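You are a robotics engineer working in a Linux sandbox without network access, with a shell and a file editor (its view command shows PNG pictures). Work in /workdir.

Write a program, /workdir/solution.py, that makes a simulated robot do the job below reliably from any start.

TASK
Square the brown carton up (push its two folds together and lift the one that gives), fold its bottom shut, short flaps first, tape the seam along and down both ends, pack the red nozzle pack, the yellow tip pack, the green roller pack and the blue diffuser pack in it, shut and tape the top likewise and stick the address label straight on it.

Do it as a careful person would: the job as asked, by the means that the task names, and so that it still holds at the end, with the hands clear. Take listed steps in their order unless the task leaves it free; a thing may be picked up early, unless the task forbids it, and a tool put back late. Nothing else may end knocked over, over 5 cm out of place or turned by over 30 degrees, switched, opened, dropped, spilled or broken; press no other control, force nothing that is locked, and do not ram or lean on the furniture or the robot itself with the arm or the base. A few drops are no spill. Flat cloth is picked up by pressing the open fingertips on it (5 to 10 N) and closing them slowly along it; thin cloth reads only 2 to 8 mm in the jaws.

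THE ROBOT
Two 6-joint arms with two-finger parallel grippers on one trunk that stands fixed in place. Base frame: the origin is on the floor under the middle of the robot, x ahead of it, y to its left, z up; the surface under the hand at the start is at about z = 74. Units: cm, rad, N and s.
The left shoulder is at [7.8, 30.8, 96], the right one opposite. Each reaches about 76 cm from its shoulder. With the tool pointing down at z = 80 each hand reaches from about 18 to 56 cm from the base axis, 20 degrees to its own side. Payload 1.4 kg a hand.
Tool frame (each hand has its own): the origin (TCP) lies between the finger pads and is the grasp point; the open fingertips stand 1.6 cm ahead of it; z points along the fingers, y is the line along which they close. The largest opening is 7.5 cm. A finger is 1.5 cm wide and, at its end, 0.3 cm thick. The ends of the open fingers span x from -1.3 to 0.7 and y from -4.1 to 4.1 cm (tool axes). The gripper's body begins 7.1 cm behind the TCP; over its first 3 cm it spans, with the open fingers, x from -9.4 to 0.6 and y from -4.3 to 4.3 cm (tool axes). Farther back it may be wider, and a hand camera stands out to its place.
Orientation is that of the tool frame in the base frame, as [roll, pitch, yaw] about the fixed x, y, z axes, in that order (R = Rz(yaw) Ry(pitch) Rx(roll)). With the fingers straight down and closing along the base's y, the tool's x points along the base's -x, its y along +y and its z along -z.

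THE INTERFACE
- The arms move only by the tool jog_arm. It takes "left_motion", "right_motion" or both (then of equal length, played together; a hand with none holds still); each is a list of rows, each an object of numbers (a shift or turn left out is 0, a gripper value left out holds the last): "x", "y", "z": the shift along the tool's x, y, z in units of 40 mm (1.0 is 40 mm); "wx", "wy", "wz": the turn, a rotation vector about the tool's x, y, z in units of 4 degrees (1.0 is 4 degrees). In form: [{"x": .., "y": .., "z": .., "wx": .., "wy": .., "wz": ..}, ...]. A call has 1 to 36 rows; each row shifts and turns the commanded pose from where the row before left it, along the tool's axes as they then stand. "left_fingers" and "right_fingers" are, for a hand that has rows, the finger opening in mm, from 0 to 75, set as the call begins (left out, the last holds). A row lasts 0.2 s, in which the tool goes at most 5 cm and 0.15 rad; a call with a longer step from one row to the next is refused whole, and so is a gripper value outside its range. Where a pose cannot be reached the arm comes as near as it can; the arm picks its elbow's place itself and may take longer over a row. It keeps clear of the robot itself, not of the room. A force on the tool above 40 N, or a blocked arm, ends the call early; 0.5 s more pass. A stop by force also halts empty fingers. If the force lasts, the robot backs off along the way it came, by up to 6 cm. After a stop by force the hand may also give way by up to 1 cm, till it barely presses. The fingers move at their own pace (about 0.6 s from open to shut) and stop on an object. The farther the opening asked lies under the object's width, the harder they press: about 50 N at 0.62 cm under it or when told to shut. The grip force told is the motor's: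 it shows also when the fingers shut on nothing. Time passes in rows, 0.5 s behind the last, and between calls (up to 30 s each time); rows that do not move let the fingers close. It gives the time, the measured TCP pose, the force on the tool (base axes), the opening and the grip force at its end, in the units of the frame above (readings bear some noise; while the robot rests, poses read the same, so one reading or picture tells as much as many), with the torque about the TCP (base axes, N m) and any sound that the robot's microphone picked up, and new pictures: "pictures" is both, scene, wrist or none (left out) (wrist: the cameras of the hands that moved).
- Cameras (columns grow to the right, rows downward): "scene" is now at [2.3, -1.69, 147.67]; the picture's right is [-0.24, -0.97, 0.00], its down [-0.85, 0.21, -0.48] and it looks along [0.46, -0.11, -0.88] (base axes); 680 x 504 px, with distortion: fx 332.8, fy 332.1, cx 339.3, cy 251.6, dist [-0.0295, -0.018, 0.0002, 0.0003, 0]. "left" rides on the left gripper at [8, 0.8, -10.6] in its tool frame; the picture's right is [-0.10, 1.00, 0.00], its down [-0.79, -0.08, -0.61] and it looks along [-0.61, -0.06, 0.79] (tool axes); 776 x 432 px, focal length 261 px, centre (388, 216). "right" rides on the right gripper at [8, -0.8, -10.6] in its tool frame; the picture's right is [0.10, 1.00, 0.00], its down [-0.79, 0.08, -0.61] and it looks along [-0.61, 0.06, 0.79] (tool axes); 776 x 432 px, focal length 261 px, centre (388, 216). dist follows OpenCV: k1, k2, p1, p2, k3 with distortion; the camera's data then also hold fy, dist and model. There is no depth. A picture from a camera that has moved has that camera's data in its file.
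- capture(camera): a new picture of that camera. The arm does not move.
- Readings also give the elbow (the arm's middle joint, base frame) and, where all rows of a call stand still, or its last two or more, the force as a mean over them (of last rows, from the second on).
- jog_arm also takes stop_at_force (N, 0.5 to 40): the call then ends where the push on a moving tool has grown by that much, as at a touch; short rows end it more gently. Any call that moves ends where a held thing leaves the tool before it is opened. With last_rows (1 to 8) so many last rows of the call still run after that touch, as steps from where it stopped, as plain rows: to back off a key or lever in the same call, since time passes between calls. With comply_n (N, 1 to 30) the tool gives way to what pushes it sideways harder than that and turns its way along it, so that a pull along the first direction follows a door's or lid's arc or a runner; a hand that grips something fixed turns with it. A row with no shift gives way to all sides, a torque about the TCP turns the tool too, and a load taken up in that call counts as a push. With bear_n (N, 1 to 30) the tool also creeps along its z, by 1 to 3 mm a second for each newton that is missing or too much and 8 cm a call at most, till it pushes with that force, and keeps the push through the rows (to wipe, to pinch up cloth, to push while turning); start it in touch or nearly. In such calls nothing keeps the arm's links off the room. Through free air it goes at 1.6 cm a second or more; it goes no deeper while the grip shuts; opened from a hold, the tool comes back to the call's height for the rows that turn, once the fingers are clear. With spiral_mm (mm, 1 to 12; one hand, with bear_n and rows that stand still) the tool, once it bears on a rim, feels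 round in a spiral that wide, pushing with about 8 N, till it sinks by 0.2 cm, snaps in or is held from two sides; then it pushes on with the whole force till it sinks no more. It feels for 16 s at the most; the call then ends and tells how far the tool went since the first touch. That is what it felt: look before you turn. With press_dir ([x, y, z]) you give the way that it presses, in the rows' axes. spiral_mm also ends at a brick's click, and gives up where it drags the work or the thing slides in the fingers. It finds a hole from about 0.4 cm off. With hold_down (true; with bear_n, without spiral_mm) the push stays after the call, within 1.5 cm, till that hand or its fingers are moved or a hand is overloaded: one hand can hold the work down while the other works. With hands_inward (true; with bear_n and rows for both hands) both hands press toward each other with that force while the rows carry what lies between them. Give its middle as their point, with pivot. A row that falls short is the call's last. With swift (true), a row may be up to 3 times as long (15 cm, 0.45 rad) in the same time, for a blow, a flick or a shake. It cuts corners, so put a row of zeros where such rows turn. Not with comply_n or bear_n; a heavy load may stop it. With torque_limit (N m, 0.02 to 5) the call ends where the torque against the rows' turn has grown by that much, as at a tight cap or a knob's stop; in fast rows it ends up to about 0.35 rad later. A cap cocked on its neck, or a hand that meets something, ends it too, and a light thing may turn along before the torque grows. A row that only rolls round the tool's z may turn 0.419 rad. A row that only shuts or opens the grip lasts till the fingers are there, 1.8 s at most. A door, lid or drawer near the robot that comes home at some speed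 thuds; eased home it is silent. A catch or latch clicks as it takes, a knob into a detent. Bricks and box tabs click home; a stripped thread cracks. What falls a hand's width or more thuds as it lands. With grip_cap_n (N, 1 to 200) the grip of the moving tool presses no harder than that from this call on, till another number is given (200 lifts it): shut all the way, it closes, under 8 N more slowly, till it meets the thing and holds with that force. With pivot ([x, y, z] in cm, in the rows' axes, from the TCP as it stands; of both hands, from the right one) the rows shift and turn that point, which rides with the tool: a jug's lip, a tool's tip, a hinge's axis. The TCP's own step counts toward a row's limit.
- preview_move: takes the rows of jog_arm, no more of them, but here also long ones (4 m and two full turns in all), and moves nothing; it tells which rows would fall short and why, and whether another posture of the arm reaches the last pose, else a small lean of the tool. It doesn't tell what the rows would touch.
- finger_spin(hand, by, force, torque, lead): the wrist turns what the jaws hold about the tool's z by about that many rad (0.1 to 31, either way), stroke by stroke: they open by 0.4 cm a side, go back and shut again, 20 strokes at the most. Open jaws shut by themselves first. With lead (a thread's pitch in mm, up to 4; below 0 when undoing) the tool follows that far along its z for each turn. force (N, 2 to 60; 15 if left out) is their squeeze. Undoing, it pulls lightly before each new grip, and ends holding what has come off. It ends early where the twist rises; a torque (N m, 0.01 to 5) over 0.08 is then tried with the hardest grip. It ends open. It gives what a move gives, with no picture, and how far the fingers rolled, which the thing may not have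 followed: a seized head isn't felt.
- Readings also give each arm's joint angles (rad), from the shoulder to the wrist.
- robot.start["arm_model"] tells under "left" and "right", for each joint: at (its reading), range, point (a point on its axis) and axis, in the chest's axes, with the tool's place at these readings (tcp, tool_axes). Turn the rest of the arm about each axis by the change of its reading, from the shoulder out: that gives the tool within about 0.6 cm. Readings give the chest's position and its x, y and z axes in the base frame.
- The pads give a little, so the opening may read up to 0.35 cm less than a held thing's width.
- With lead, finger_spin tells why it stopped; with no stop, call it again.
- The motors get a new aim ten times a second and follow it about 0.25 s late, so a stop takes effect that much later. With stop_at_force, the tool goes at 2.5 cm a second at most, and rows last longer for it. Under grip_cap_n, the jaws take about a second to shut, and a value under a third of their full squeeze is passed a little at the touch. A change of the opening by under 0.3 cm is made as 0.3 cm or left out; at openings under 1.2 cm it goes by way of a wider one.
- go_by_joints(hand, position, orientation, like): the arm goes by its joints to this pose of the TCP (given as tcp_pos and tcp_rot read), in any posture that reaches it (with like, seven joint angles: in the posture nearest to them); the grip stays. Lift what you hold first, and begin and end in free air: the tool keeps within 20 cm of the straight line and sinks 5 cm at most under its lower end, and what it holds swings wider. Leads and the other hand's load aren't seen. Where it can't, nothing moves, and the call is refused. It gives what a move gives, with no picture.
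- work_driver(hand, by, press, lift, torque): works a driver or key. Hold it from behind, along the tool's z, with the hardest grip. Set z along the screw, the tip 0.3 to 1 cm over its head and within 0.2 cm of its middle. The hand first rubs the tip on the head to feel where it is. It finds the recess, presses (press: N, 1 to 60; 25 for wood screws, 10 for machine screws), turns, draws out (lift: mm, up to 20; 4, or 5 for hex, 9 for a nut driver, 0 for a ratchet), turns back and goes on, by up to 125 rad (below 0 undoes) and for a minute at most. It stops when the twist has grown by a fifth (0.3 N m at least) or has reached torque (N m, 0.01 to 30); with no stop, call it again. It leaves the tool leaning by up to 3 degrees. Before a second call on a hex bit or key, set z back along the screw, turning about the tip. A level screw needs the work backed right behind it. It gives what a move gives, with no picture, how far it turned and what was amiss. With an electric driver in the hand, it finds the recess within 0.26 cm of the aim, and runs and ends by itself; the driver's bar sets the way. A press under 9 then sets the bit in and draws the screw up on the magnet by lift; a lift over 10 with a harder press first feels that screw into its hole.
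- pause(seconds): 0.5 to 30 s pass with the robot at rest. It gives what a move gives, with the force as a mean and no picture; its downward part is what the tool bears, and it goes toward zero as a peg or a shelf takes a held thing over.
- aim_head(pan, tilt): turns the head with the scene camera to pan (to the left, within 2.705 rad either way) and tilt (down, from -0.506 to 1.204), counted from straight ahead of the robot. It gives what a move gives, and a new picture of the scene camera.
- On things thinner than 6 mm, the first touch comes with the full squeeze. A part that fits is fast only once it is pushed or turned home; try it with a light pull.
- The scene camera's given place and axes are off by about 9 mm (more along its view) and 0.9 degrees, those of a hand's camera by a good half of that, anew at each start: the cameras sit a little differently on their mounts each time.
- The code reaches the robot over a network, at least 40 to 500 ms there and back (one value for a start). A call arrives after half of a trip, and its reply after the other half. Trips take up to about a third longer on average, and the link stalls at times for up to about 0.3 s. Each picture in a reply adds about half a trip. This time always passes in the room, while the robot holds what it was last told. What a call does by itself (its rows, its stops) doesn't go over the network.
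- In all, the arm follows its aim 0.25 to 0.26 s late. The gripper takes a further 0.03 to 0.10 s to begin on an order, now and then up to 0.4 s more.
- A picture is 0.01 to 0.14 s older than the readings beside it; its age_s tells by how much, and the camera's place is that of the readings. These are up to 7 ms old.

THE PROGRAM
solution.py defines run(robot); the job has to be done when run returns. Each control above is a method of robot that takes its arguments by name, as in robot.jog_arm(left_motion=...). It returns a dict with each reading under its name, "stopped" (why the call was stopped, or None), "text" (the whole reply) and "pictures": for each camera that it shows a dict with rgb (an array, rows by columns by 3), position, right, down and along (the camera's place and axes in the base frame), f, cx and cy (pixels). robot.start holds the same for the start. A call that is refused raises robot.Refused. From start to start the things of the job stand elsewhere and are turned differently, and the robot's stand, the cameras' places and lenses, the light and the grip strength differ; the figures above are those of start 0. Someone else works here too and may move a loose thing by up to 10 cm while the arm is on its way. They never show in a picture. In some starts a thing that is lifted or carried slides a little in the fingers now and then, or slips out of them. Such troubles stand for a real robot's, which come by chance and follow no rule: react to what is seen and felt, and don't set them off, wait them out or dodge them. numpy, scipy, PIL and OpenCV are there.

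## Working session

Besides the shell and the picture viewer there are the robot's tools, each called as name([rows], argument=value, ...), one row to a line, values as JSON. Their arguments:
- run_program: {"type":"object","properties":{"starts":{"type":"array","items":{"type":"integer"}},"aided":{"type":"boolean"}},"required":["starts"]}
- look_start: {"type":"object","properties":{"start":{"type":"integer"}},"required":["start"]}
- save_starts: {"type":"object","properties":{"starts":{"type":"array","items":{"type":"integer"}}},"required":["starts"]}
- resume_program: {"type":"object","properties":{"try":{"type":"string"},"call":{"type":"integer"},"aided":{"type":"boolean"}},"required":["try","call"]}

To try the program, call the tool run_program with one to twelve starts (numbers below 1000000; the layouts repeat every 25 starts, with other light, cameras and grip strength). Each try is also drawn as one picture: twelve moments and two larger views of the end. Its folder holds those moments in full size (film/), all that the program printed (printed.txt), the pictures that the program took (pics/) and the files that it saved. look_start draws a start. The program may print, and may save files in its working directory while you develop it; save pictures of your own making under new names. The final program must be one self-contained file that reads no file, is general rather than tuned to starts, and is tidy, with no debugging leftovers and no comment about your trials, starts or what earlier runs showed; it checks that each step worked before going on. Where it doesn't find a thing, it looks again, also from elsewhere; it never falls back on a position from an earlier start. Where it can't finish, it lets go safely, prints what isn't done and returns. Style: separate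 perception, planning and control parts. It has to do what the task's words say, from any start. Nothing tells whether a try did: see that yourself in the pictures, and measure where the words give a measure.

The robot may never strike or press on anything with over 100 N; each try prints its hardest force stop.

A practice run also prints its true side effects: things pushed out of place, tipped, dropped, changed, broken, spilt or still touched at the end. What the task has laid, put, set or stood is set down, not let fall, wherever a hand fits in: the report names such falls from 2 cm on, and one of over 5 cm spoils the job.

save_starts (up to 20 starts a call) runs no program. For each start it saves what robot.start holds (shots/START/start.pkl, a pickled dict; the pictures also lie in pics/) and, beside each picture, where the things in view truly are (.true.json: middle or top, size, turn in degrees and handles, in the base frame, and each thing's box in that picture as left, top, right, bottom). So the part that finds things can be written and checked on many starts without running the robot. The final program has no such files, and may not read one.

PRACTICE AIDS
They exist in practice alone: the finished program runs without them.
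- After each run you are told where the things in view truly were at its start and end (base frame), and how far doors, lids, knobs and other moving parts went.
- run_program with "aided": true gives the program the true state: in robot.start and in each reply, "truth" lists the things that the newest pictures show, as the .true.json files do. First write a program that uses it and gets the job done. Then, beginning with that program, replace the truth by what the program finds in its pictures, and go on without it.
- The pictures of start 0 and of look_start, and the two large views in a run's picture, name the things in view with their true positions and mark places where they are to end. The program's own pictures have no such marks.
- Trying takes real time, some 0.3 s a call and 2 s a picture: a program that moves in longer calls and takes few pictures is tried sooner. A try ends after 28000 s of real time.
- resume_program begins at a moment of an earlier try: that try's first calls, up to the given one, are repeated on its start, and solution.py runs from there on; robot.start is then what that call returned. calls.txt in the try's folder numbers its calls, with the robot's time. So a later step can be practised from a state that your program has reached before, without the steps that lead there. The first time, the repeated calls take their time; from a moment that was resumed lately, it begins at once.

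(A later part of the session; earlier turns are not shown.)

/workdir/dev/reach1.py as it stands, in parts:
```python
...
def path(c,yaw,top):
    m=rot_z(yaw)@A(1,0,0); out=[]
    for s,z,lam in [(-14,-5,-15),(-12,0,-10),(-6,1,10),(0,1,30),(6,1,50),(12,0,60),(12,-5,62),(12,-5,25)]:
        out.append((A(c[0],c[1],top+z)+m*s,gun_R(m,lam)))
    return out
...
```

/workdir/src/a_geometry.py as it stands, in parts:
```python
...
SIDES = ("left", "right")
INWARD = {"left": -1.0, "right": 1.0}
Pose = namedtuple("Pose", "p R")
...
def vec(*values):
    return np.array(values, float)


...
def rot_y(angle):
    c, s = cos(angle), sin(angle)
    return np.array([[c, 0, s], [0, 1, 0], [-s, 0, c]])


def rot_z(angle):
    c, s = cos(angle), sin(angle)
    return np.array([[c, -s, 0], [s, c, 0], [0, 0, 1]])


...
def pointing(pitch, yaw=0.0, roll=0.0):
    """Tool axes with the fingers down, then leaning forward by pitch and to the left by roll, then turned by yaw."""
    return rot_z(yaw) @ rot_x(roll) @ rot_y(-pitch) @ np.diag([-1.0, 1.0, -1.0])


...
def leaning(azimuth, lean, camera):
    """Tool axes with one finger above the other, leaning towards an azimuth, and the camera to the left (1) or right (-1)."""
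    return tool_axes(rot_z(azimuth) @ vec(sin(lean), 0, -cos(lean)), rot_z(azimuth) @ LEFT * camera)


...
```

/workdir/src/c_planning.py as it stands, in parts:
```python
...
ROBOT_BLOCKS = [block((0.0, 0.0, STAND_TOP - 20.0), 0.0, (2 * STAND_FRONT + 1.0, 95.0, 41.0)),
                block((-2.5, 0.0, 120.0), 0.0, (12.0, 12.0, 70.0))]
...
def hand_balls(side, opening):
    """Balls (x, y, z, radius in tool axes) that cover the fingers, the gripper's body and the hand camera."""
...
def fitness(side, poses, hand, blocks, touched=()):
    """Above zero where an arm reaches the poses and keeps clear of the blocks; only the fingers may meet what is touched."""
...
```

View /workdir/runs/089_start0/film.png

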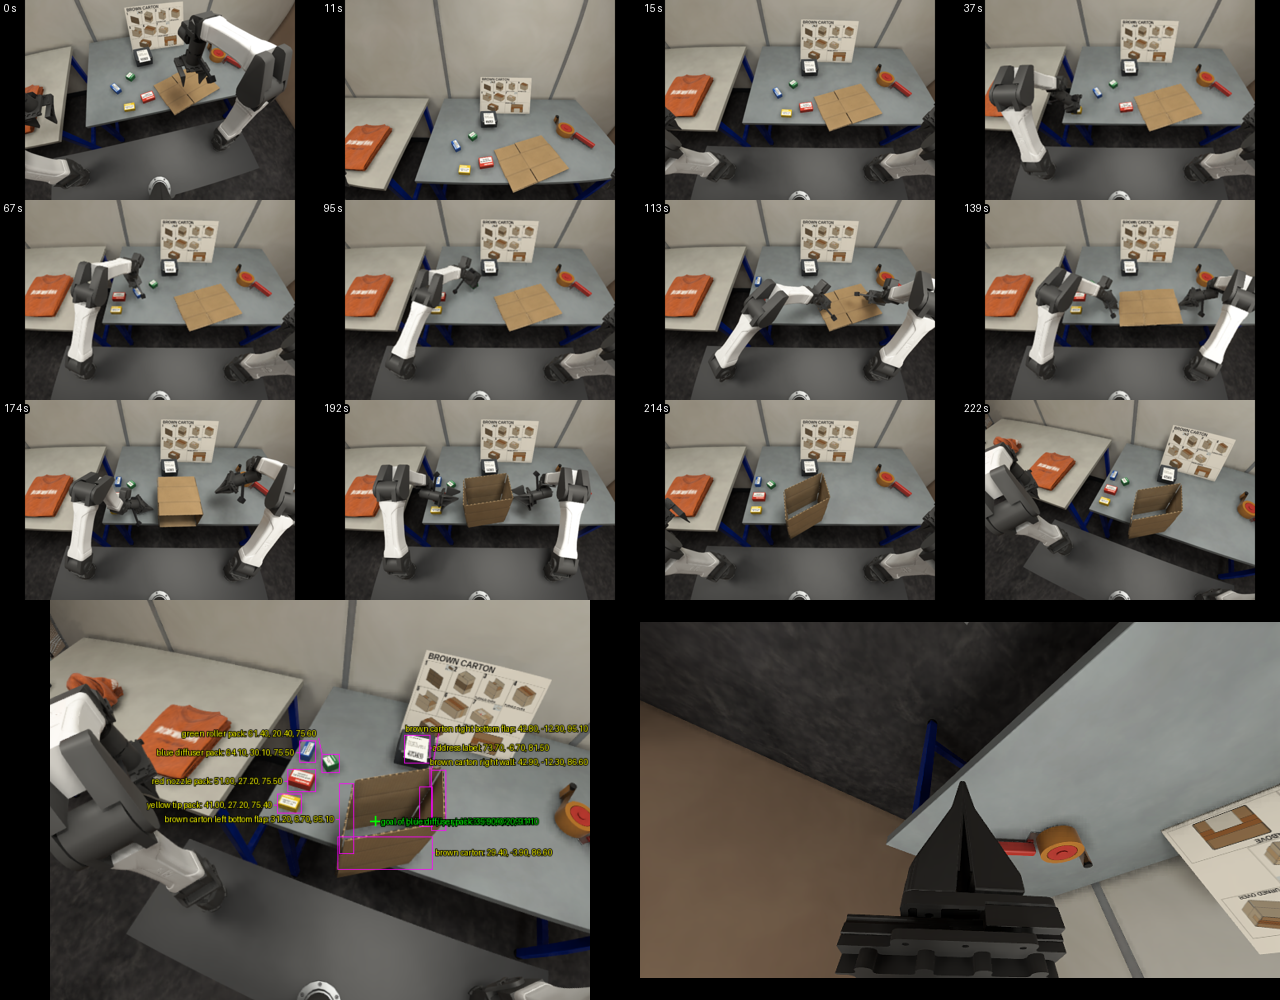

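```bash
cd /workdir; sed -n 100,308p src/a_geometry.py
```

```text
def finger_edge(sign, opening=0.0):
    """The outer edge of one fingertip, in tool axes."""
    return TIP + LEFT * sign * (opening / 2 + FINGER_THICKNESS)


def placing(point, R, offset=TIP):
    """The tool pose that puts a point of the hand (offset, in tool axes) on a point of the room."""
    return Pose(point - R @ offset, R)


def shifted(pose, shift):
    return Pose(pose.p + shift, pose.R)


def between(a, b, t):
    return Pose(a.p + (b.p - a.p) * t, a.R @ turned_by(turn_of(a.R.T @ b.R) * t))


# An arm's links, its joints' limits (rad) and their stiffness (N m / rad).
SHOULDER = {side: vec(6.01, -30.0 * INWARD[side], 96.02) for side in SIDES}
SHOULDER_OUT, UPPER_ARM, FOREARM, FOREARM_BEND, WRIST_LINK, HAND_LINK, HAND_CRANK = 2.0, 26.4, 25.225, 0.24, 7.39, 16.64, 4.4
JOINT_LOW = vec(-2.583, -1.536, 0.035, -1.536, 0.035, -2.059)
JOINT_HIGH = vec(3.019, 2.059, 3.054, 1.536, 3.107, 2.059)
JOINT_STIFFNESS = vec(80, 80, 80, 10, 10, 10)
CAMERA_HEAD = vec(8.3, 0.8, -11.2)
STAND_FRONT, STAND_TOP = 16.0, 85.5


def solve_joints(side, pose):
    """The joint angles for a tool pose, and by how much (rad) the tightest joint stays within its limits."""
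    m = INWARD[side]
    wrist = pose.p - HAND_LINK * pose.R[:, 2] - HAND_CRANK * pose.R[:, 0] - SHOULDER[side]
    pan = math.atan2(wrist[1], wrist[0])
    local = rot_z(-math.degrees(pan)) @ pose.R
    bend = math.asin(min(1.0, max(-1.0, -local[1, 2])))
    pitch = (math.atan2(local[0, 2], local[2, 2]) + 1.0) % (2 * math.pi) - 1.0
    roll = math.atan2(local[1, 0], local[1, 1])
    out = math.hypot(wrist[0], wrist[1]) - SHOULDER_OUT - WRIST_LINK * math.sin(pitch)
    high = wrist[2] - WRIST_LINK * math.cos(pitch)
    span = math.hypot(out, high)
    elbow = math.acos(min(1.0, max(-1.0, (span ** 2 - UPPER_ARM ** 2 - FOREARM ** 2) / (2 * UPPER_ARM * FOREARM))))
    lift = math.atan2(out, high) - math.atan2(FOREARM * math.sin(elbow), UPPER_ARM + FOREARM * math.cos(elbow))
    q = vec(m * pan, lift, elbow + FOREARM_BEND, pitch - lift - elbow - FOREARM_BEND, math.pi / 2 + m * bend, m * roll)
    return q, min((q - JOINT_LOW).min(), (JOINT_HIGH - q).min(), (UPPER_ARM + FOREARM - span) / 12.0)


def arm_chain(side, q):
    """For joint angles: the places and axes of the six joints, and the tool pose."""
    m = INWARD[side]
    plane = rot_z(math.degrees(m * q[0]))
    pitch = q[1] + q[2] + q[3]
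    places = [SHOULDER[side], SHOULDER[side] + SHOULDER_OUT * plane[:, 0]]
    for length, angle in ((UPPER_ARM, q[1]), (FOREARM, q[1] + q[2] - FOREARM_BEND), (WRIST_LINK, pitch)):
        places.append(places[-1] + length * (math.sin(angle) * plane[:, 0] + math.cos(angle) * UP))
    wrist = plane @ rot_y(math.degrees(pitch))
    R = wrist @ rot_x(math.degrees(m * (q[4] - math.pi / 2))) @ rot_z(math.degrees(m * q[5]))
    axes = [m * UP, plane[:, 1], plane[:, 1], plane[:, 1], m * wrist[:, 0], m * R[:, 2]]
    tool = Pose(places[4] + HAND_LINK * R[:, 2] + HAND_CRANK * R[:, 0], R)
    return np.array(places + [places[4]]), np.array(axes), tool


def reach_margin(side, *poses):
    """How well the arm reaches all these poses, with its camera clear of the stand and the table; below zero it cannot."""
    least = np.inf
    for pose in poses:
        x, _, z = pose.p + pose.R @ (CAMERA_HEAD * vec(1, -INWARD[side], 1))
        room = min(math.hypot(max(x - STAND_FRONT, 0), max(z - STAND_TOP, 0)) - 3.0, z - TABLE - 3.5)
        least = min(least, solve_joints(side, pose)[1], room / 12.0)
    return least


def within_reach(side, pose):
    """The pose itself, or the one that the arm comes to with its joints held just within their limits."""
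    q, margin = solve_joints(side, pose)
    if margin > 0.01:
        return pose
    q[2] = max(q[2], FOREARM_BEND + 0.12)
    return arm_chain(side, np.clip(q, JOINT_LOW + 0.012, JOINT_HIGH - 0.012))[2]


def bearing(side, pose, *loads):
    """The command under which the soft arm stands at a pose while the hand exerts forces; a load is (point, force in N)."""
    q = solve_joints(side, pose)[0]
    places, axes, tool = arm_chain(side, q)
    torques = sum(np.einsum("ij,ij->i", np.cross((point - places) / 100.0, force), axes) for point, force in loads)
    moved = arm_chain(side, q + torques / JOINT_STIFFNESS)[2]
    return Pose(pose.p + moved.p - tool.p, moved.R @ tool.R.T @ pose.R)


def exerted(side, aim, pose, point):
    """The force (N) that a hand exerts at a point, told by how far its joints have given way; the wrist rubs least."""
    q = solve_joints(side, pose)[0]
    places, axes, _ = arm_chain(side, q)
    weights = vec(1, 1, 1, 8, 8, 8)
    levers = np.cross(axes, (point - places) / 100.0) * weights[:, None]
    return np.linalg.lstsq(levers, (solve_joints(side, aim)[0] - q) * JOINT_STIFFNESS * weights, rcond=None)[0]


def yaw_of(R):
    return math.degrees(math.atan2(R[1, 0], R[0, 0]))


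def azimuth_from(side, point):
    """The direction in which an arm stretches towards a point."""
    return math.degrees(math.atan2(point[1] - SHOULDER[side][1], point[0] - SHOULDER[side][0]))


def on_table(x, y, yaw):
    """A frame that lies on the table."""
    return Pose(vec(x, y, TABLE), rot_z(yaw))


def spot(frame, x, y, z):
    """A point given in a frame."""
    return frame.p + frame.R @ vec(x, y, z)


def block(centre, yaw, size):
    return Block(np.asarray(centre, float), rot_z(yaw), np.asarray(size, float) / 2)


def block_on(frame, size, x=0.0, y=0.0):
    """A block that stands on a frame's plane."""
    return Block(spot(frame, x, y, size[2] / 2), frame.R, np.asarray(size, float) / 2)


def corners(solid):
    return solid.centre + np.array(list(itertools.product((-1, 1), repeat=3))) * solid.half @ solid.R.T


def clearance(balls, blocks):
    """The least distance between balls and blocks; below zero they overlap."""
    least = np.inf
    for centre, R, half in blocks:
        beyond = np.abs((balls[:, :3] - centre) @ R) - half
        distance = np.linalg.norm(np.maximum(beyond, 0), axis=1) + np.minimum(beyond.max(axis=1), 0)
        least = min(least, (distance - balls[:, 3]).min())
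    return least


def gap_between(solid, blocks):
    """The distance along the table between a block that stands on it and other blocks; below zero they overlap."""
    across = [np.linspace(-half, half, 2 + int(half)) for half in solid.half[:2]]
    points = [vec(*(solid.centre + solid.R @ vec(x, y, 0))[:2], TABLE, 0.0) for x, y in itertools.product(*across)]
    return clearance(np.array(points), [Block(centre, R, half + UP * 50.0) for centre, R, half in blocks])


def edge_distance(table, points):
    """How far the outermost of the points lies within the table's edges."""
    return float((table.half[:2] - np.abs((np.atleast_2d(points) - table.centre) @ table.R)[:, :2]).min())


def within(table, points, margin=0.0):
    return edge_distance(table, points) > margin


def alike(a, b, distance, angle):
    return norm(a.p - b.p) < distance and angle_between(a.R, b.R) < angle


# The carton: its frame lies under its middle, with y along the seam. While it is flat, the frame lies under the middle
# of the lower long wall, with the bottom flaps towards -x and the fold that gives on the -y side.
HALF_WIDTH, HALF_LENGTH, FLAP = 7.85, 11.35, 7.5
HALF_TUBE = 12.55
FLAT_SIZE, FLAT_MIDDLE = (2 * HALF_TUBE, 37.0, 1.0), -7.5
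BOTTOM_UP, UPRIGHT = 17.85, 10.45
FOLD_BRACED, FOLD_GIVING, SHORT_WALL = 11.0, -26.0, 15.0

# The upper flaps of the standing box, in the order of folding: the hand that folds it, its outward direction, how far
# out and how far above the box's top its hinge lies, its half length, and the angle at which it rests once folded.
Flap = namedtuple("Flap", "name side out half rise reach rest")
SHORT_FLAPS = (Flap("left", "left", LEFT, 11.15, -0.6, 7.4, 90.0), Flap("right", "right", -LEFT, 11.15, -0.6, 7.4, 90.0))
LONG_FLAPS = (Flap("far", "right", AHEAD, 7.7, -0.25, 11.0, 53.0), Flap("near", "left", -AHEAD, 7.7, -0.25, 11.0, 53.0))
FLAPS = SHORT_FLAPS + LONG_FLAPS

PACKS = {"red": (8.0, 5.4, 3.0), "yellow": (6.2, 4.2, 2.8), "green": (4.6, 4.6, 3.2), "blue": (7.2, 3.6, 3.0)}

# A pack on the table: the frame under its middle, and its length, width and height as it lies there.
Pack = namedtuple("Pack", "p R size")

# The label's frame lies under its middle, with x towards the back of the feeder.
LABEL_LENGTH, LABEL_WIDTH, FEEDER_HEIGHT = 11.4, 7.6, 7.5

# The tape gun: x runs from the handle to the roller, z along the roll's axis; lying, its middle is at GUN_HEIGHT.
GUN_HEIGHT, TAPE_WIDTH = 2.9, 4.8
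GUN_ROLL, ROLL_RADIUS = vec(3.75, 0.85, 0.0), 5.4
GUN_ROLLER, ROLLER_RADIUS = vec(14.15, -5.05, 0.0), 1.2
GUN_HANDLE = Block(vec(-8.7, -1.75, 0.0), np.eye(3), vec(6.3, 1.3, 1.1))


def flat_block(frame):
    return block_on(frame, FLAT_SIZE, y=FLAT_MIDDLE)


def box_block(frame, height):
    return block_on(frame, (2 * HALF_WIDTH, 2 * HALF_LENGTH, height))


def pack_block(pack):
    return block_on(pack, pack.size)


def feeder_block(label):
    return block_on(label, (11.8, 12.0, FEEDER_HEIGHT), x=2.6)


def gun_blocks(frame):
    return [block_on(frame, (12.6, 2.6, 4.0), -8.7, -1.75), block_on(frame, (10.8, 10.8, 5.6), 3.75, 0.85),
            block_on(frame, (8.0, 7.5, 5.8), 12.0, -2.7)]
```

```bash
cd /workdir; cat src/c_planning.py; grep -n "def find_carton" -A32 src/b_perception.py; grep -n "def top_face" -A22 src/b_perception.py
```

```text
# =====================================================================================================================
# Planning: what the hands would hit, ways that keep clear of it, and the hands' poses for each step of the job.
# =====================================================================================================================

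TABLE_BLOCK = block((70.0, 0.0, TABLE - 10.0), 0.0, (110.0, 200.0, 20.0))
ROBOT_BLOCKS = [block((0.0, 0.0, STAND_TOP - 20.0), 0.0, (2 * STAND_FRONT + 1.0, 95.0, 41.0)),
                block((-2.5, 0.0, 120.0), 0.0, (12.0, 12.0, 70.0))]
PARKED = {side: Pose(vec(20.0, -50.0 * INWARD[side], 98.0), pointing(10, -55 * INWARD[side])) for side in SIDES}


def other(side):
    return SIDES[side == "left"]


@functools.lru_cache(maxsize=64)
def hand_balls(side, opening):
    """Balls (x, y, z, radius in tool axes) that cover the fingers, the gripper's body and the hand camera."""
    balls = []
    for back in np.linspace(0.0, 8.7, 7):
        for x in np.linspace(0.6, -0.7 - back, 2 + int(back / 2)):
            for y in (opening / 2, opening / 2 + min(FINGER_THICKNESS + 0.25 * back, 2.2)):
                balls += [(x, y, 1.6 - back, 0.0), (x, -y, 1.6 - back, 0.0)]
    balls += [(x, y, -8.6, 1.5) for x in (-8.0, -5.6, -3.2, -0.8) for y in (-3.0, 0.0, 3.0)]
    balls += [(-HAND_CRANK, 0.0, z, 3.3) for z in (-11.5, -14.0, -16.6)]
    y = -0.8 * INWARD[side]
    return np.array(balls + [(2.0, y, -11.5, 1.0), (4.5, y, -11.5, 1.0), (8.3, y, -11.2, 2.0)])


def arm_balls(side, pose, hand):
    """Balls (x, y, z, radius in the room) that cover a hand at a pose and its arm."""
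    places, axes, _ = arm_chain(side, solve_joints(side, pose)[0])
    shoulder, elbow, wrist, bend = places[1:5]
    links = [np.r_[end + (elbow - end) * t, 4.0] for end in (wrist, shoulder) for t in (0.0, 0.25, 0.5, 0.75)]
    links += [np.r_[point - 5.5 * INWARD[side] * axes[4], 3.5] for point in (bend, (bend + wrist) / 2)]
    return np.vstack([np.column_stack([pose.p + hand[:, :3] @ pose.R.T, hand[:, 3]]), links, np.r_[elbow, 4.0]])


def ball_clearance(a, b):
    a, b = a[a[:, 3] > 0], np.vstack([b[b[:, 3] > 0], b[b[:, 3] == 0][::3]])
    return (np.linalg.norm(a[:, None, :3] - b[None, :, :3], axis=2) - a[:, None, 3] - b[None, :, 3]).min()


def fitness(side, poses, hand, blocks, touched=()):
    """Above zero where an arm reaches the poses and keeps clear of the blocks; only the fingers may meet what is touched."""
    margin = min(reach_margin(side, *poses), 0.15)
    for pose in poses:
        if margin > 0:
            balls = arm_balls(side, pose, hand)
            margin = min(margin, (clearance(balls, blocks) - 0.6) / 10, clearance(balls[balls[:, 3] > 0], [TABLE_BLOCK, *touched]) / 10)
    return margin


def best_of(options, rate, cost=lambda option: 0.0):
    """Of the options that rate above zero, the best once its cost is taken off; None if there is none."""
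    best, highest = None, -np.inf
    for price, option in sorted(((cost(option), option) for option in options), key=lambda pair: pair[0]):
        if 0.15 - price <= highest:
            break
        rating = min(rate(option), 0.15)
        if rating > 0 and rating - price > highest:
            best, highest = option, rating - price
    return best


def joint_line(a, b):
    count = int(np.abs((b - a) * (12, 12, 8, 8, 8, 8)).max()) + 1
    return [a + (b - a) * (k + 1) / count for k in range(count)]


def plan_travel(side, start, goal, hand, blocks, other_arm, keep):
    """Tool poses from start to goal that keep clear of the blocks and the other arm, or None."""
    blocks = [*blocks, TABLE_BLOCK, *ROBOT_BLOCKS]

    def room(pose):
        balls = arm_balls(side, pose, hand)
        return min(clearance(balls, blocks), ball_clearance(balls, other_arm) - 1.0)

    ends = [(pose, room(pose)) for pose in (start, goal)]
    if ball_clearance(arm_balls(side, goal, hand), other_arm) < 0:
        return None

    def free(a, b):
        for q in joint_line(a, b):
            pose = arm_chain(side, q)[2]
            need = min([keep] + [at - 0.2 + 0.2 * norm(pose.p - end.p) for end, at in ends])
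            if room(pose) < need:
                return False
        return True

    random = np.random.default_rng(0)
    first, last = (np.clip(solve_joints(side, pose)[0], JOINT_LOW, JOINT_HIGH) for pose in (start, goal))
    trees = [[first]], [[last]]
    way = [first, last] if free(first, last) else None
    for attempt in range(900):
        if way:
            break
        grown, facing = trees[attempt % 2], trees[1 - attempt % 2]
        branch = grown[random.integers(len(grown))]
        pose = arm_chain(side, branch[-1])[2]
        step = (5 * UP - 4 * pose.R[:, 2]) * random.uniform(0, 2) + random.normal(0, 4, 3)
        q, margin = solve_joints(side, Pose(pose.p + step, turned_by(random.normal(0, 0.2, 3)) @ pose.R))
        if margin < 0.05 or not free(branch[-1], q):
            continue
        grown.append(branch + [q])
        nearest = min(facing, key=lambda b: norm(b[-1] - q))
        if free(q, nearest[-1]):
            way = (grown[-1] + nearest[::-1])[::1 - 2 * (attempt % 2)]
    if not way:
        return None
    joints, at = [], 0
    while at < len(way) - 1:
        far = next(k for k in range(len(way) - 1, at, -1) if k == at + 1 or free(way[at], way[k]))
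        joints += joint_line(way[at], way[far])
        at = far
    return [arm_chain(side, q)[2] for q in joints[:-1]] + [goal]


def in_step(ways, hands):
    """Both arms' ways stretched to one length, or None if the arms would then meet."""
    count = max(map(len, ways.values()))
    stretched = {side: [way[math.ceil((k + 1) * len(way) / count) - 1] for k in range(count)] for side, way in ways.items()}
    for left, right in zip(stretched["left"][:-1], stretched["right"]):
        if ball_clearance(arm_balls("left", left, hands["left"]), arm_balls("right", right, hands["right"])) < 4.0:
            return None
    return stretched
355:def find_carton(view, table, form, near):
356-    """The carton in a form, where it is expected or else anywhere."""
357-    card = cv2.morphologyEx((view.coloured("card") > 0.5).astype(np.uint8), cv2.MORPH_CLOSE, np.ones((3, 3)))
358-    holes = np.zeros(card.shape, np.uint8)
359-    cv2.drawContours(holes, cv2.findContours(card, cv2.RETR_EXTERNAL, cv2.CHAIN_APPROX_SIMPLE)[0], -1, 1, -1)
360-    evidence = np.maximum(view.evidence("card"), 2.0 * cv2.erode(holes, np.ones((3, 3))) - 1).astype(np.float32)
361-    evidence[cv2.dilate(view.coloured("tape").astype(np.float32), np.ones((3, 3))) > 0.9] = 0.0
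362-    steps, yaw = (10.0,) * len(form.more), yaw_of(near.R)
363-    fit = fit_outline(view, evidence, form.shape, [(*near.p[:2], yaw, *form.more)], (1.0, 1.0, 4.0, *steps))
364-    if trusted(fit):
365-        return fit
366-    if form is FLAT:
367-        return find_flat_carton(view, table)
368-    return search(view, evidence, form.shape, card_middles(view, table), yaw + np.arange(-80, 90, 10), form.more, steps)
369-
370-
371-def find_pack_below(view, name, near):
372-    """A pack as a hand's camera sees it, between the dark fingers."""
373-    evidence, _ = pack_evidence(view, name)
374-    evidence = np.where(view.tones[2] < -1.0, np.maximum(evidence, 0), evidence)
375-    guesses = [(near.p[0] + x, near.p[1] + y, yaw_of(near.R)) for x in (-1.5, 0, 1.5) for y in (-1.5, 0, 1.5)]
376-    return fit_outline(view, evidence, pack_shape(near.size), guesses, (0.7, 0.7, 5.0), 2.0)
377-
378-
379-def find_roller(view, gun):
380-    """The gun in the hand, near a pose; the first two values tell how far its roller is off along x and y."""
381-    strip = np.vstack([cylinder(GUN_ROLLER, ROLLER_RADIUS, TAPE_WIDTH / 2), [(7.5, -2.2, z) for z in (-2.4, 2.4)]])
382-    parts = strip, cylinder(GUN_ROLL, ROLL_RADIUS, TAPE_WIDTH / 2), corners(GUN_HANDLE)
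383-
384-    def shape(values):
385-        turned = rot_x(values[2]) @ rot_y(values[3]) @ gun.R
386-        return [spot(gun, *GUN_ROLLER) + vec(*values[:2], 0) + (part - GUN_ROLLER) @ turned.T for part in parts]
387-
402:def top_face(view, solid):
403-    """What the top of a box shows: its "open" inside, a "taped" seam or "plain" card."""
404-    _, strength, light = view.tones
405-    lines = np.array([[solid.centre + solid.R @ (solid.half * (x, y, 1)) for y in np.linspace(-0.7, 0.7, 15)] for x in np.linspace(-0.7, 0.7, 15)])
406-    if np.median(view.sample(light, lines)) < -0.25:
407-        return "open"
408-    strips = np.median(view.sample(strength, lines), axis=1)
409-    return "taped" if np.sort(strips[3:-3])[-3] > 1.3 * np.median(strips) else "plain"
410-
411-
412-def taped_share(view, box, top):
413-    """How much of the seam shows tape on both of its sides, and how far (cm) the tape runs down the end that faces the robot."""
414-    _, strength, _ = view.tones
415-
416-    def stronger(points, beside):
417-        return view.sample(strength, np.array(points)) > 1.3 * np.median(view.sample(strength, np.array(beside)))
418-
419-    along = np.arange(-10.5, 10.6, 0.5)
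420-    seam = stronger([[spot(box, x, y, top) for y in along] for x in (-0.8, 0.8)], [[spot(box, x, y, top) for y in along] for x in (-6, 6)])
421-    down = np.arange(0.5, 7.1, 0.5)
422-    end = stronger([[spot(box, 0, HALF_LENGTH, top - z) for z in down]], [[spot(box, x, HALF_LENGTH, top - z) for z in down] for x in (-5.5, 5.5)])
423-    return seam.all(axis=0).mean(), 0.5 * end.sum()
424-
```

```bash
cd /workdir; sed -n 1,99p src/a_geometry.py | sed -n 20,99p; grep -n "class Form" -B3 -A75 src/b_perception.py; grep -n "^Form" -B3 -A70 src/b_perception.py; sed -n 470,498p src/c_poses.py
```

```text
INWARD = {"left": -1.0, "right": 1.0}

Pose = namedtuple("Pose", "p R")
Block = namedtuple("Block", "centre R half")


def vec(*values):
    return np.array(values, float)


def norm(v):
    return float(np.linalg.norm(v))


def unit(v):
    return np.asarray(v, float) / norm(v)


def sin(angle):
    return math.sin(math.radians(angle))


def cos(angle):
    return math.cos(math.radians(angle))


def wrap(angle, period=360.0):
    return (angle + period / 2) % period - period / 2


def rot_x(angle):
    c, s = cos(angle), sin(angle)
    return np.array([[1, 0, 0], [0, c, -s], [0, s, c]])


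def rot_y(angle):
    c, s = cos(angle), sin(angle)
    return np.array([[c, 0, s], [0, 1, 0], [-s, 0, c]])


def rot_z(angle):
    c, s = cos(angle), sin(angle)
    return np.array([[c, -s, 0], [s, c, 0], [0, 0, 1]])


def turn_of(R):
    """The rotation vector (rad) of a rotation matrix."""
    return cv2.Rodrigues(np.asarray(R, float))[0].ravel()


def turned_by(w):
    """The rotation matrix of a rotation vector (rad)."""
    return cv2.Rodrigues(np.asarray(w, float))[0]


def angle_between(Ra, Rb):
    return math.degrees(math.acos(np.clip((np.trace(Ra.T @ Rb) - 1) / 2, -1, 1)))


def pointing(pitch, yaw=0.0, roll=0.0):
    """Tool axes with the fingers down, then leaning forward by pitch and to the left by roll, then turned by yaw."""
    return rot_z(yaw) @ rot_x(roll) @ rot_y(-pitch) @ np.diag([-1.0, 1.0, -1.0])


def tool_axes(z, x):
    """Tool axes with the fingers along z and the camera's side towards x."""
    z = unit(z)
    x = unit(x - z * np.dot(x, z))
    return np.column_stack([x, np.cross(z, x), z])


def leaning(azimuth, lean, camera):
    """Tool axes with one finger above the other, leaning towards an azimuth, and the camera to the left (1) or right (-1)."""
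    return tool_axes(rot_z(azimuth) @ vec(sin(lean), 0, -cos(lean)), rot_z(azimuth) @ LEFT * camera)


TIP = vec(0.0, 0.0, 1.6)
FINGER_THICKNESS, FULL_OPENING = 0.3, 7.5


326-
327-# A state of the carton: its shape, the expected further values of that shape, the block that it takes at a frame, a height
328-# at which its ends are firm enough to be squeezed and, while it is an open tube, how far its axis is tipped from upright.
329:Form = namedtuple("Form", "shape more solid firm axis", defaults=[8.8, None])
330-FLAT = Form(flat_shape, (), flat_block)
331-LYING = Form(lying_shape, (), lambda frame: block_on(frame, (BOTTOM_UP, 2 * HALF_LENGTH, 2 * HALF_WIDTH)))
332-
333-
334-def tube_form(lean):
335-    over = -SHORT_WALL * cos(lean)
336-    size = 2 * HALF_TUBE, 2 * HALF_LENGTH + abs(over), 0.7 + SHORT_WALL * sin(lean)
337-    return Form(tube_shape, (lean,), lambda frame: block_on(frame, size, y=over / 2), axis=90)
338-
339-
340-def standing_form(top, folded=0):
341-    """The standing box with so many of its upper flaps folded."""
342-    angles = tuple(flap.rest * (number < folded) for number, flap in enumerate(FLAPS))
343-    axis = 0 if top == BOTTOM_UP and not folded else None
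344-    return Form(standing_shape(top), angles, lambda frame: box_block(frame, top + FLAP * cos(min(angles))), top / 2 + 3.2, axis)
345-
346-
347-def shut_form(top):
348-    return Form(standing_shape(top), (), lambda frame: box_block(frame, top), top / 2 + 3.2)
349-
350-
351-def trusted(fit):
352-    return fit.misfit < 0.14 and fit.seen > 0.45
353-
354-
355-def find_carton(view, table, form, near):
356-    """The carton in a form, where it is expected or else anywhere."""
357-    card = cv2.morphologyEx((view.coloured("card") > 0.5).astype(np.uint8), cv2.MORPH_CLOSE, np.ones((3, 3)))
358-    holes = np.zeros(card.shape, np.uint8)
359-    cv2.drawContours(holes, cv2.findContours(card, cv2.RETR_EXTERNAL, cv2.CHAIN_APPROX_SIMPLE)[0], -1, 1, -1)
360-    evidence = np.maximum(view.evidence("card"), 2.0 * cv2.erode(holes, np.ones((3, 3))) - 1).astype(np.float32)
361-    evidence[cv2.dilate(view.coloured("tape").astype(np.float32), np.ones((3, 3))) > 0.9] = 0.0
362-    steps, yaw = (10.0,) * len(form.more), yaw_of(near.R)
363-    fit = fit_outline(view, evidence, form.shape, [(*near.p[:2], yaw, *form.more)], (1.0, 1.0, 4.0, *steps))
364-    if trusted(fit):
365-        return fit
366-    if form is FLAT:
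367-        return find_flat_carton(view, table)
368-    return search(view, evidence, form.shape, card_middles(view, table), yaw + np.arange(-80, 90, 10), form.more, steps)
369-
370-
371-def find_pack_below(view, name, near):
372-    """A pack as a hand's camera sees it, between the dark fingers."""
373-    evidence, _ = pack_evidence(view, name)
374-    evidence = np.where(view.tones[2] < -1.0, np.maximum(evidence, 0), evidence)
375-    guesses = [(near.p[0] + x, near.p[1] + y, yaw_of(near.R)) for x in (-1.5, 0, 1.5) for y in (-1.5, 0, 1.5)]
376-    return fit_outline(view, evidence, pack_shape(near.size), guesses, (0.7, 0.7, 5.0), 2.0)
377-
378-
379-def find_roller(view, gun):
380-    """The gun in the hand, near a pose; the first two values tell how far its roller is off along x and y."""
381-    strip = np.vstack([cylinder(GUN_ROLLER, ROLLER_RADIUS, TAPE_WIDTH / 2), [(7.5, -2.2, z) for z in (-2.4, 2.4)]])
382-    parts = strip, cylinder(GUN_ROLL, ROLL_RADIUS, TAPE_WIDTH / 2), corners(GUN_HANDLE)
383-
384-    def shape(values):
385-        turned = rot_x(values[2]) @ rot_y(values[3]) @ gun.R
386-        return [spot(gun, *GUN_ROLLER) + vec(*values[:2], 0) + (part - GUN_ROLLER) @ turned.T for part in parts]
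387-
388-    guesses = [(x, y, 0, 0) for x in (-2, 0, 2) for y in (-2, 0, 2)]
389-    return fit_outline(view, view.evidence("gun"), shape, guesses, (0.8, 0.8, 3.0, 3.0), 1.5)
390-
391-
392-def find_roller_end(view, box, place):
393-    """The roller on the box's top, near a place in the box's frame, by its black end; the values tell how far it is off."""
394-    disc = cylinder(np.zeros(3), 0.7, 0.0)[:18:2] @ rot_y(90).T
395-    offsets = np.array([(x, y, 0.0) for x in np.arange(-2.5, 2.55, 0.1) for y in np.arange(-1.6, 1.7, 0.2)])
396-    black = np.clip(-view.tones[2] - 0.6, 0, 1) * (view.tones[1] < 0.6)
397-    on, beyond = (view.sample(black, box.p + (place + offsets[:, None] + disc - AHEAD * out) @ box.R.T).mean(axis=1) for out in (2.8, 3.8))
398-    contrast = on - beyond - 0.03 * np.linalg.norm(offsets, axis=1)
399-    return Fit(offsets[contrast.argmax()], beyond[contrast.argmax()], on[contrast.argmax()])
        if margin < 0:
            return margin
        margin = min(margin, fitness("left", taking, hand_balls("left", 3.0), [solid], blocks),
                     fitness("left", laying, hand_balls("left", 0.0), blocks, [solid]) + 0.05, gap_between(solid, blocks) / 15)
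        return margin if margin < 0 or place is box or holdable(*place.p[:2], yaw_of(place.R)) else -1.0

    @functools.lru_cache(maxsize=None)
    def holdable(*place):
        frame = on_table(*place)
        return plan_holds([shifted(frame, UP * shut_form(UPRIGHT).firm)] * 2, LEVEL_HOLDS, box_block(frame, UPRIGHT), blocks, 0.02)

    pinches = [Pinch(*values) for values in itertools.product((0, -10, 10, -20, 20, -30, 30), (14, 20, 26), (1, -1))]
    places = [box] + [on_table(box.p[0] + x, y, yaw) for x in (-6, -3, 0) for y in range(-24, 13, 3) for yaw in (0, 15, 30, 45)]
    return best_of(list(itertools.product(places, pinches)), rate,
                   lambda option: 0.001 * (abs(option[1].swing) + 2 * abs(option[1].dip - 18)) + 0.002 * norm(option[0].p - box.p)
                   + 0.08 * (option[0] is not box))


def plan_dab(box, blocks):
    """The pose of the shut right hand that presses on a point of the label, as a function of that point and the force."""
    def pose(axes, across, along, height, force=0.0):
        point = spot(box, across, along, UPRIGHT + height)
        return bearing("right", placing(point, box.R @ pointing(*axes)), (point, -UP * force))

    def rate(axes):
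        return 0.2 + fitness("right", [pose(axes, x, y, 0.0) for x in (-2.2, 2.2) for y in (-4.0, 4.0)], hand_balls("right", 0.0), blocks)

    axes = max(itertools.product((20, 30, 40, 50), (20, 0, -20, -40)), key=lambda axes: min(rate(axes), 0.3) - 0.001 * (axes[0] - axes[1]))
    return functools.partial(pose, axes)
```

```bash
cd /workdir; cat > dev/t_pinch.py <<'E'
import sys; sys.path.insert(0,'/workdir')
exec(open('/workdir/src/a_geometry.py').read()+open('/workdir/src/b_perception.py').read()+open('/workdir/src/c_planning.py').read()+open('/workdir/src/c_poses.py').read())
def pose(side,p,pitch,cam):
    R=pointing(pitch) if cam>0 else pointing(pitch)@rot_z(180)
    return Pose(vec(*p),R)
print(pointing(45).round(2))
for cam in (1,-1):
  print('cam',cam)
  for name,pts in (('start',[(x-10.6,-10,z) for x in (36,40,44,50) for z in (79,81.8,85)]),('end',[(x,-3,97) for x in (38,41,44,47)])):
    for x,y,z in pts:
        out=[]
        for side in SIDES:
            ok=[t for t in range(-70,100,5) if fitness(side,[pose(side,(x,y-INWARD[side]*11.15,z),t,cam)],hand_balls(side,4.0),ROBOT_BLOCKS)>0.04]
            out.append((ok[0],ok[-1],len(ok)) if ok else None)
        print(name,(round(x,1),y,z),out)
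E
python3 dev/t_pinch.py
```

```text
[[-0.71  0.    0.71]
 [ 0.    1.    0.  ]
 [-0.71  0.   -0.71]]
cam 1
start (25.4, -10, 79) [(-40, 5, 10), (-55, 5, 13)]
start (25.4, -10, 81.8) [(-40, 20, 13), (-50, 20, 15)]
start (25.4, -10, 85) [(-35, 35, 15), (-45, 35, 17)]
start (29.4, -10, 79) [(-35, 10, 10), (-45, 10, 12)]
start (29.4, -10, 81.8) [(-30, 20, 11), (-45, 20, 14)]
start (29.4, -10, 85) [(-25, 35, 13), (-40, 35, 16)]
start (33.4, -10, 79) [(-25, 45, 15), (-40, 45, 18)]
start (33.4, -10, 81.8) [(-25, 65, 17), (-35, 60, 18)]
start (33.4, -10, 85) [(-20, 80, 19), (-30, 60, 17)]
start (39.4, -10, 79) [(-15, 55, 15), (-25, 55, 17)]
start (39.4, -10, 81.8) [(-10, 65, 16), (-25, 65, 19)]
start (39.4, -10, 85) [(-10, 80, 19), (-20, 75, 20)]
end (38, -3, 97) [(0, 90, 19), (0, 90, 19)]
end (41, -3, 97) [(5, 95, 19), (0, 90, 19)]
end (44, -3, 97) [(10, 95, 18), (5, 95, 19)]
end (47, -3, 97) [(15, 95, 17), (10, 95, 18)]
cam -1
start (25.4, -10, 79) [None, None]
start (25.4, -10, 81.8) [None, None]
start (25.4, -10, 85) [(5, 20, 4), None]
start (29.4, -10, 79) [None, None]
start (29.4, -10, 81.8) [None, None]
start (29.4, -10, 85) [(25, 30, 2), None]
start (33.4, -10, 79) [None, None]
start (33.4, -10, 81.8) [None, None]
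start (33.4, -10, 85) [None, None]
start (39.4, -10, 79) [None, None]
start (39.4, -10, 81.8) [None, None]
start (39.4, -10, 85) [None, None]
end (38, -3, 97) [None, None]
end (41, -3, 97) [None, None]
end (44, -3, 97) [None, None]
end (47, -3, 97) [None, None]
```

```bash
cd /workdir; cat > dev/t_pinch.py <<'E'
import sys; sys.path.insert(0,'/workdir')
exec(open('/workdir/src/a_geometry.py').read()+open('/workdir/src/b_perception.py').read()+open('/workdir/src/c_planning.py').read()+open('/workdir/src/c_poses.py').read())
def pose(p,az,cam,phi):
    R=rot_y(phi)@leaning(az,90,cam)
    return Pose(vec(*p),R)
for side in SIDES:
 for cam in (1,-1):
  print(side,'cam',cam)
  for name,pts in (('start',[(x-10.6,-10-INWARD[side]*4,89.3,0) for x in (36,40,44,50)]),('mid',[(40,-6-INWARD[side]*4,97,45)]),('end',[(x+7.7,-3-INWARD[side]*4,97,phi) for x in (38,41,44) for phi in (70,80,90)])):
    for x,y,z,phi in pts:
        ok=[t for t in range(-90,95,5) if fitness(side,[pose((x,y,z),t,cam,phi)],hand_balls(side,4.0),ROBOT_BLOCKS)>0.04]
        print('  ',name,(round(x,1),y,z,phi),(ok[0],ok[-1],len(ok)) if ok else None)
E
python3 dev/t_pinch.py
```

```text
left cam 1
   start (25.4, -6.0, 89.3, 0) None
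   start (29.4, -6.0, 89.3, 0) None
   start (33.4, -6.0, 89.3, 0) None
   start (39.4, -6.0, 89.3, 0) (5, 15, 3)
   mid (40, -2.0, 97, 45) (-90, 20, 23)
   end (45.7, 1.0, 97, 70) (-90, 5, 20)
   end (45.7, 1.0, 97, 80) (-90, -10, 17)
   end (45.7, 1.0, 97, 90) (-90, -25, 14)
   end (48.7, 1.0, 97, 70) (-90, -5, 18)
   end (48.7, 1.0, 97, 80) (-90, -20, 15)
   end (48.7, 1.0, 97, 90) (-90, -35, 12)
   end (51.7, 1.0, 97, 70) (-90, -15, 16)
   end (51.7, 1.0, 97, 80) (-90, -30, 13)
   end (51.7, 1.0, 97, 90) (-90, -45, 10)
left cam -1
   start (25.4, -6.0, 89.3, 0) None
   start (29.4, -6.0, 89.3, 0) None
   start (33.4, -6.0, 89.3, 0) (-90, -90, 1)
   start (39.4, -6.0, 89.3, 0) (-90, -75, 4)
   mid (40, -2.0, 97, 45) (-65, -35, 7)
   end (45.7, 1.0, 97, 70) (-55, -30, 6)
   end (45.7, 1.0, 97, 80) (-40, -35, 2)
   end (45.7, 1.0, 97, 90) None
   end (48.7, 1.0, 97, 70) (-60, -20, 9)
   end (48.7, 1.0, 97, 80) (-50, -25, 6)
   end (48.7, 1.0, 97, 90) (-45, -20, 6)
   end (51.7, 1.0, 97, 70) (-60, -15, 10)
   end (51.7, 1.0, 97, 80) (-55, -15, 9)
   end (51.7, 1.0, 97, 90) (-50, -25, 6)
right cam 1
   start (25.4, -14.0, 89.3, 0) None
   start (29.4, -14.0, 89.3, 0) None
   start (33.4, -14.0, 89.3, 0) None
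   start (39.4, -14.0, 89.3, 0) None
   mid (40, -10.0, 97, 45) (5, 85, 17)
   end (45.7, -7.0, 97, 70) (5, 75, 15)
   end (45.7, -7.0, 97, 80) (5, 70, 14)
   end (45.7, -7.0, 97, 90) (5, 70, 14)
   end (48.7, -7.0, 97, 70) (0, 75, 16)
   end (48.7, -7.0, 97, 80) (0, 75, 16)
   end (48.7, -7.0, 97, 90) (10, 70, 13)
   end (51.7, -7.0, 97, 70) (0, 75, 16)
   end (51.7, -7.0, 97, 80) (0, 75, 16)
   end (51.7, -7.0, 97, 90) (20, 70, 11)
right cam -1
   start (25.4, -14.0, 89.3, 0) None
   start (29.4, -14.0, 89.3, 0) None
   start (33.4, -14.0, 89.3, 0) None
   start (39.4, -14.0, 89.3, 0) None
   mid (40, -10.0, 97, 45) (-40, 90, 27)
   end (45.7, -7.0, 97, 70) (-15, 90, 22)
   end (45.7, -7.0, 97, 80) (0, 90, 19)
   end (45.7, -7.0, 97, 90) (15, 90, 16)
   end (48.7, -7.0, 97, 70) (-10, 90, 21)
   end (48.7, -7.0, 97, 80) (5, 90, 18)
   end (48.7, -7.0, 97, 90) (25, 90, 14)
   end (51.7, -7.0, 97, 70) (0, 90, 19)
   end (51.7, -7.0, 97, 80) (15, 90, 16)
   end (51.7, -7.0, 97, 90) (40, 90, 11)
```

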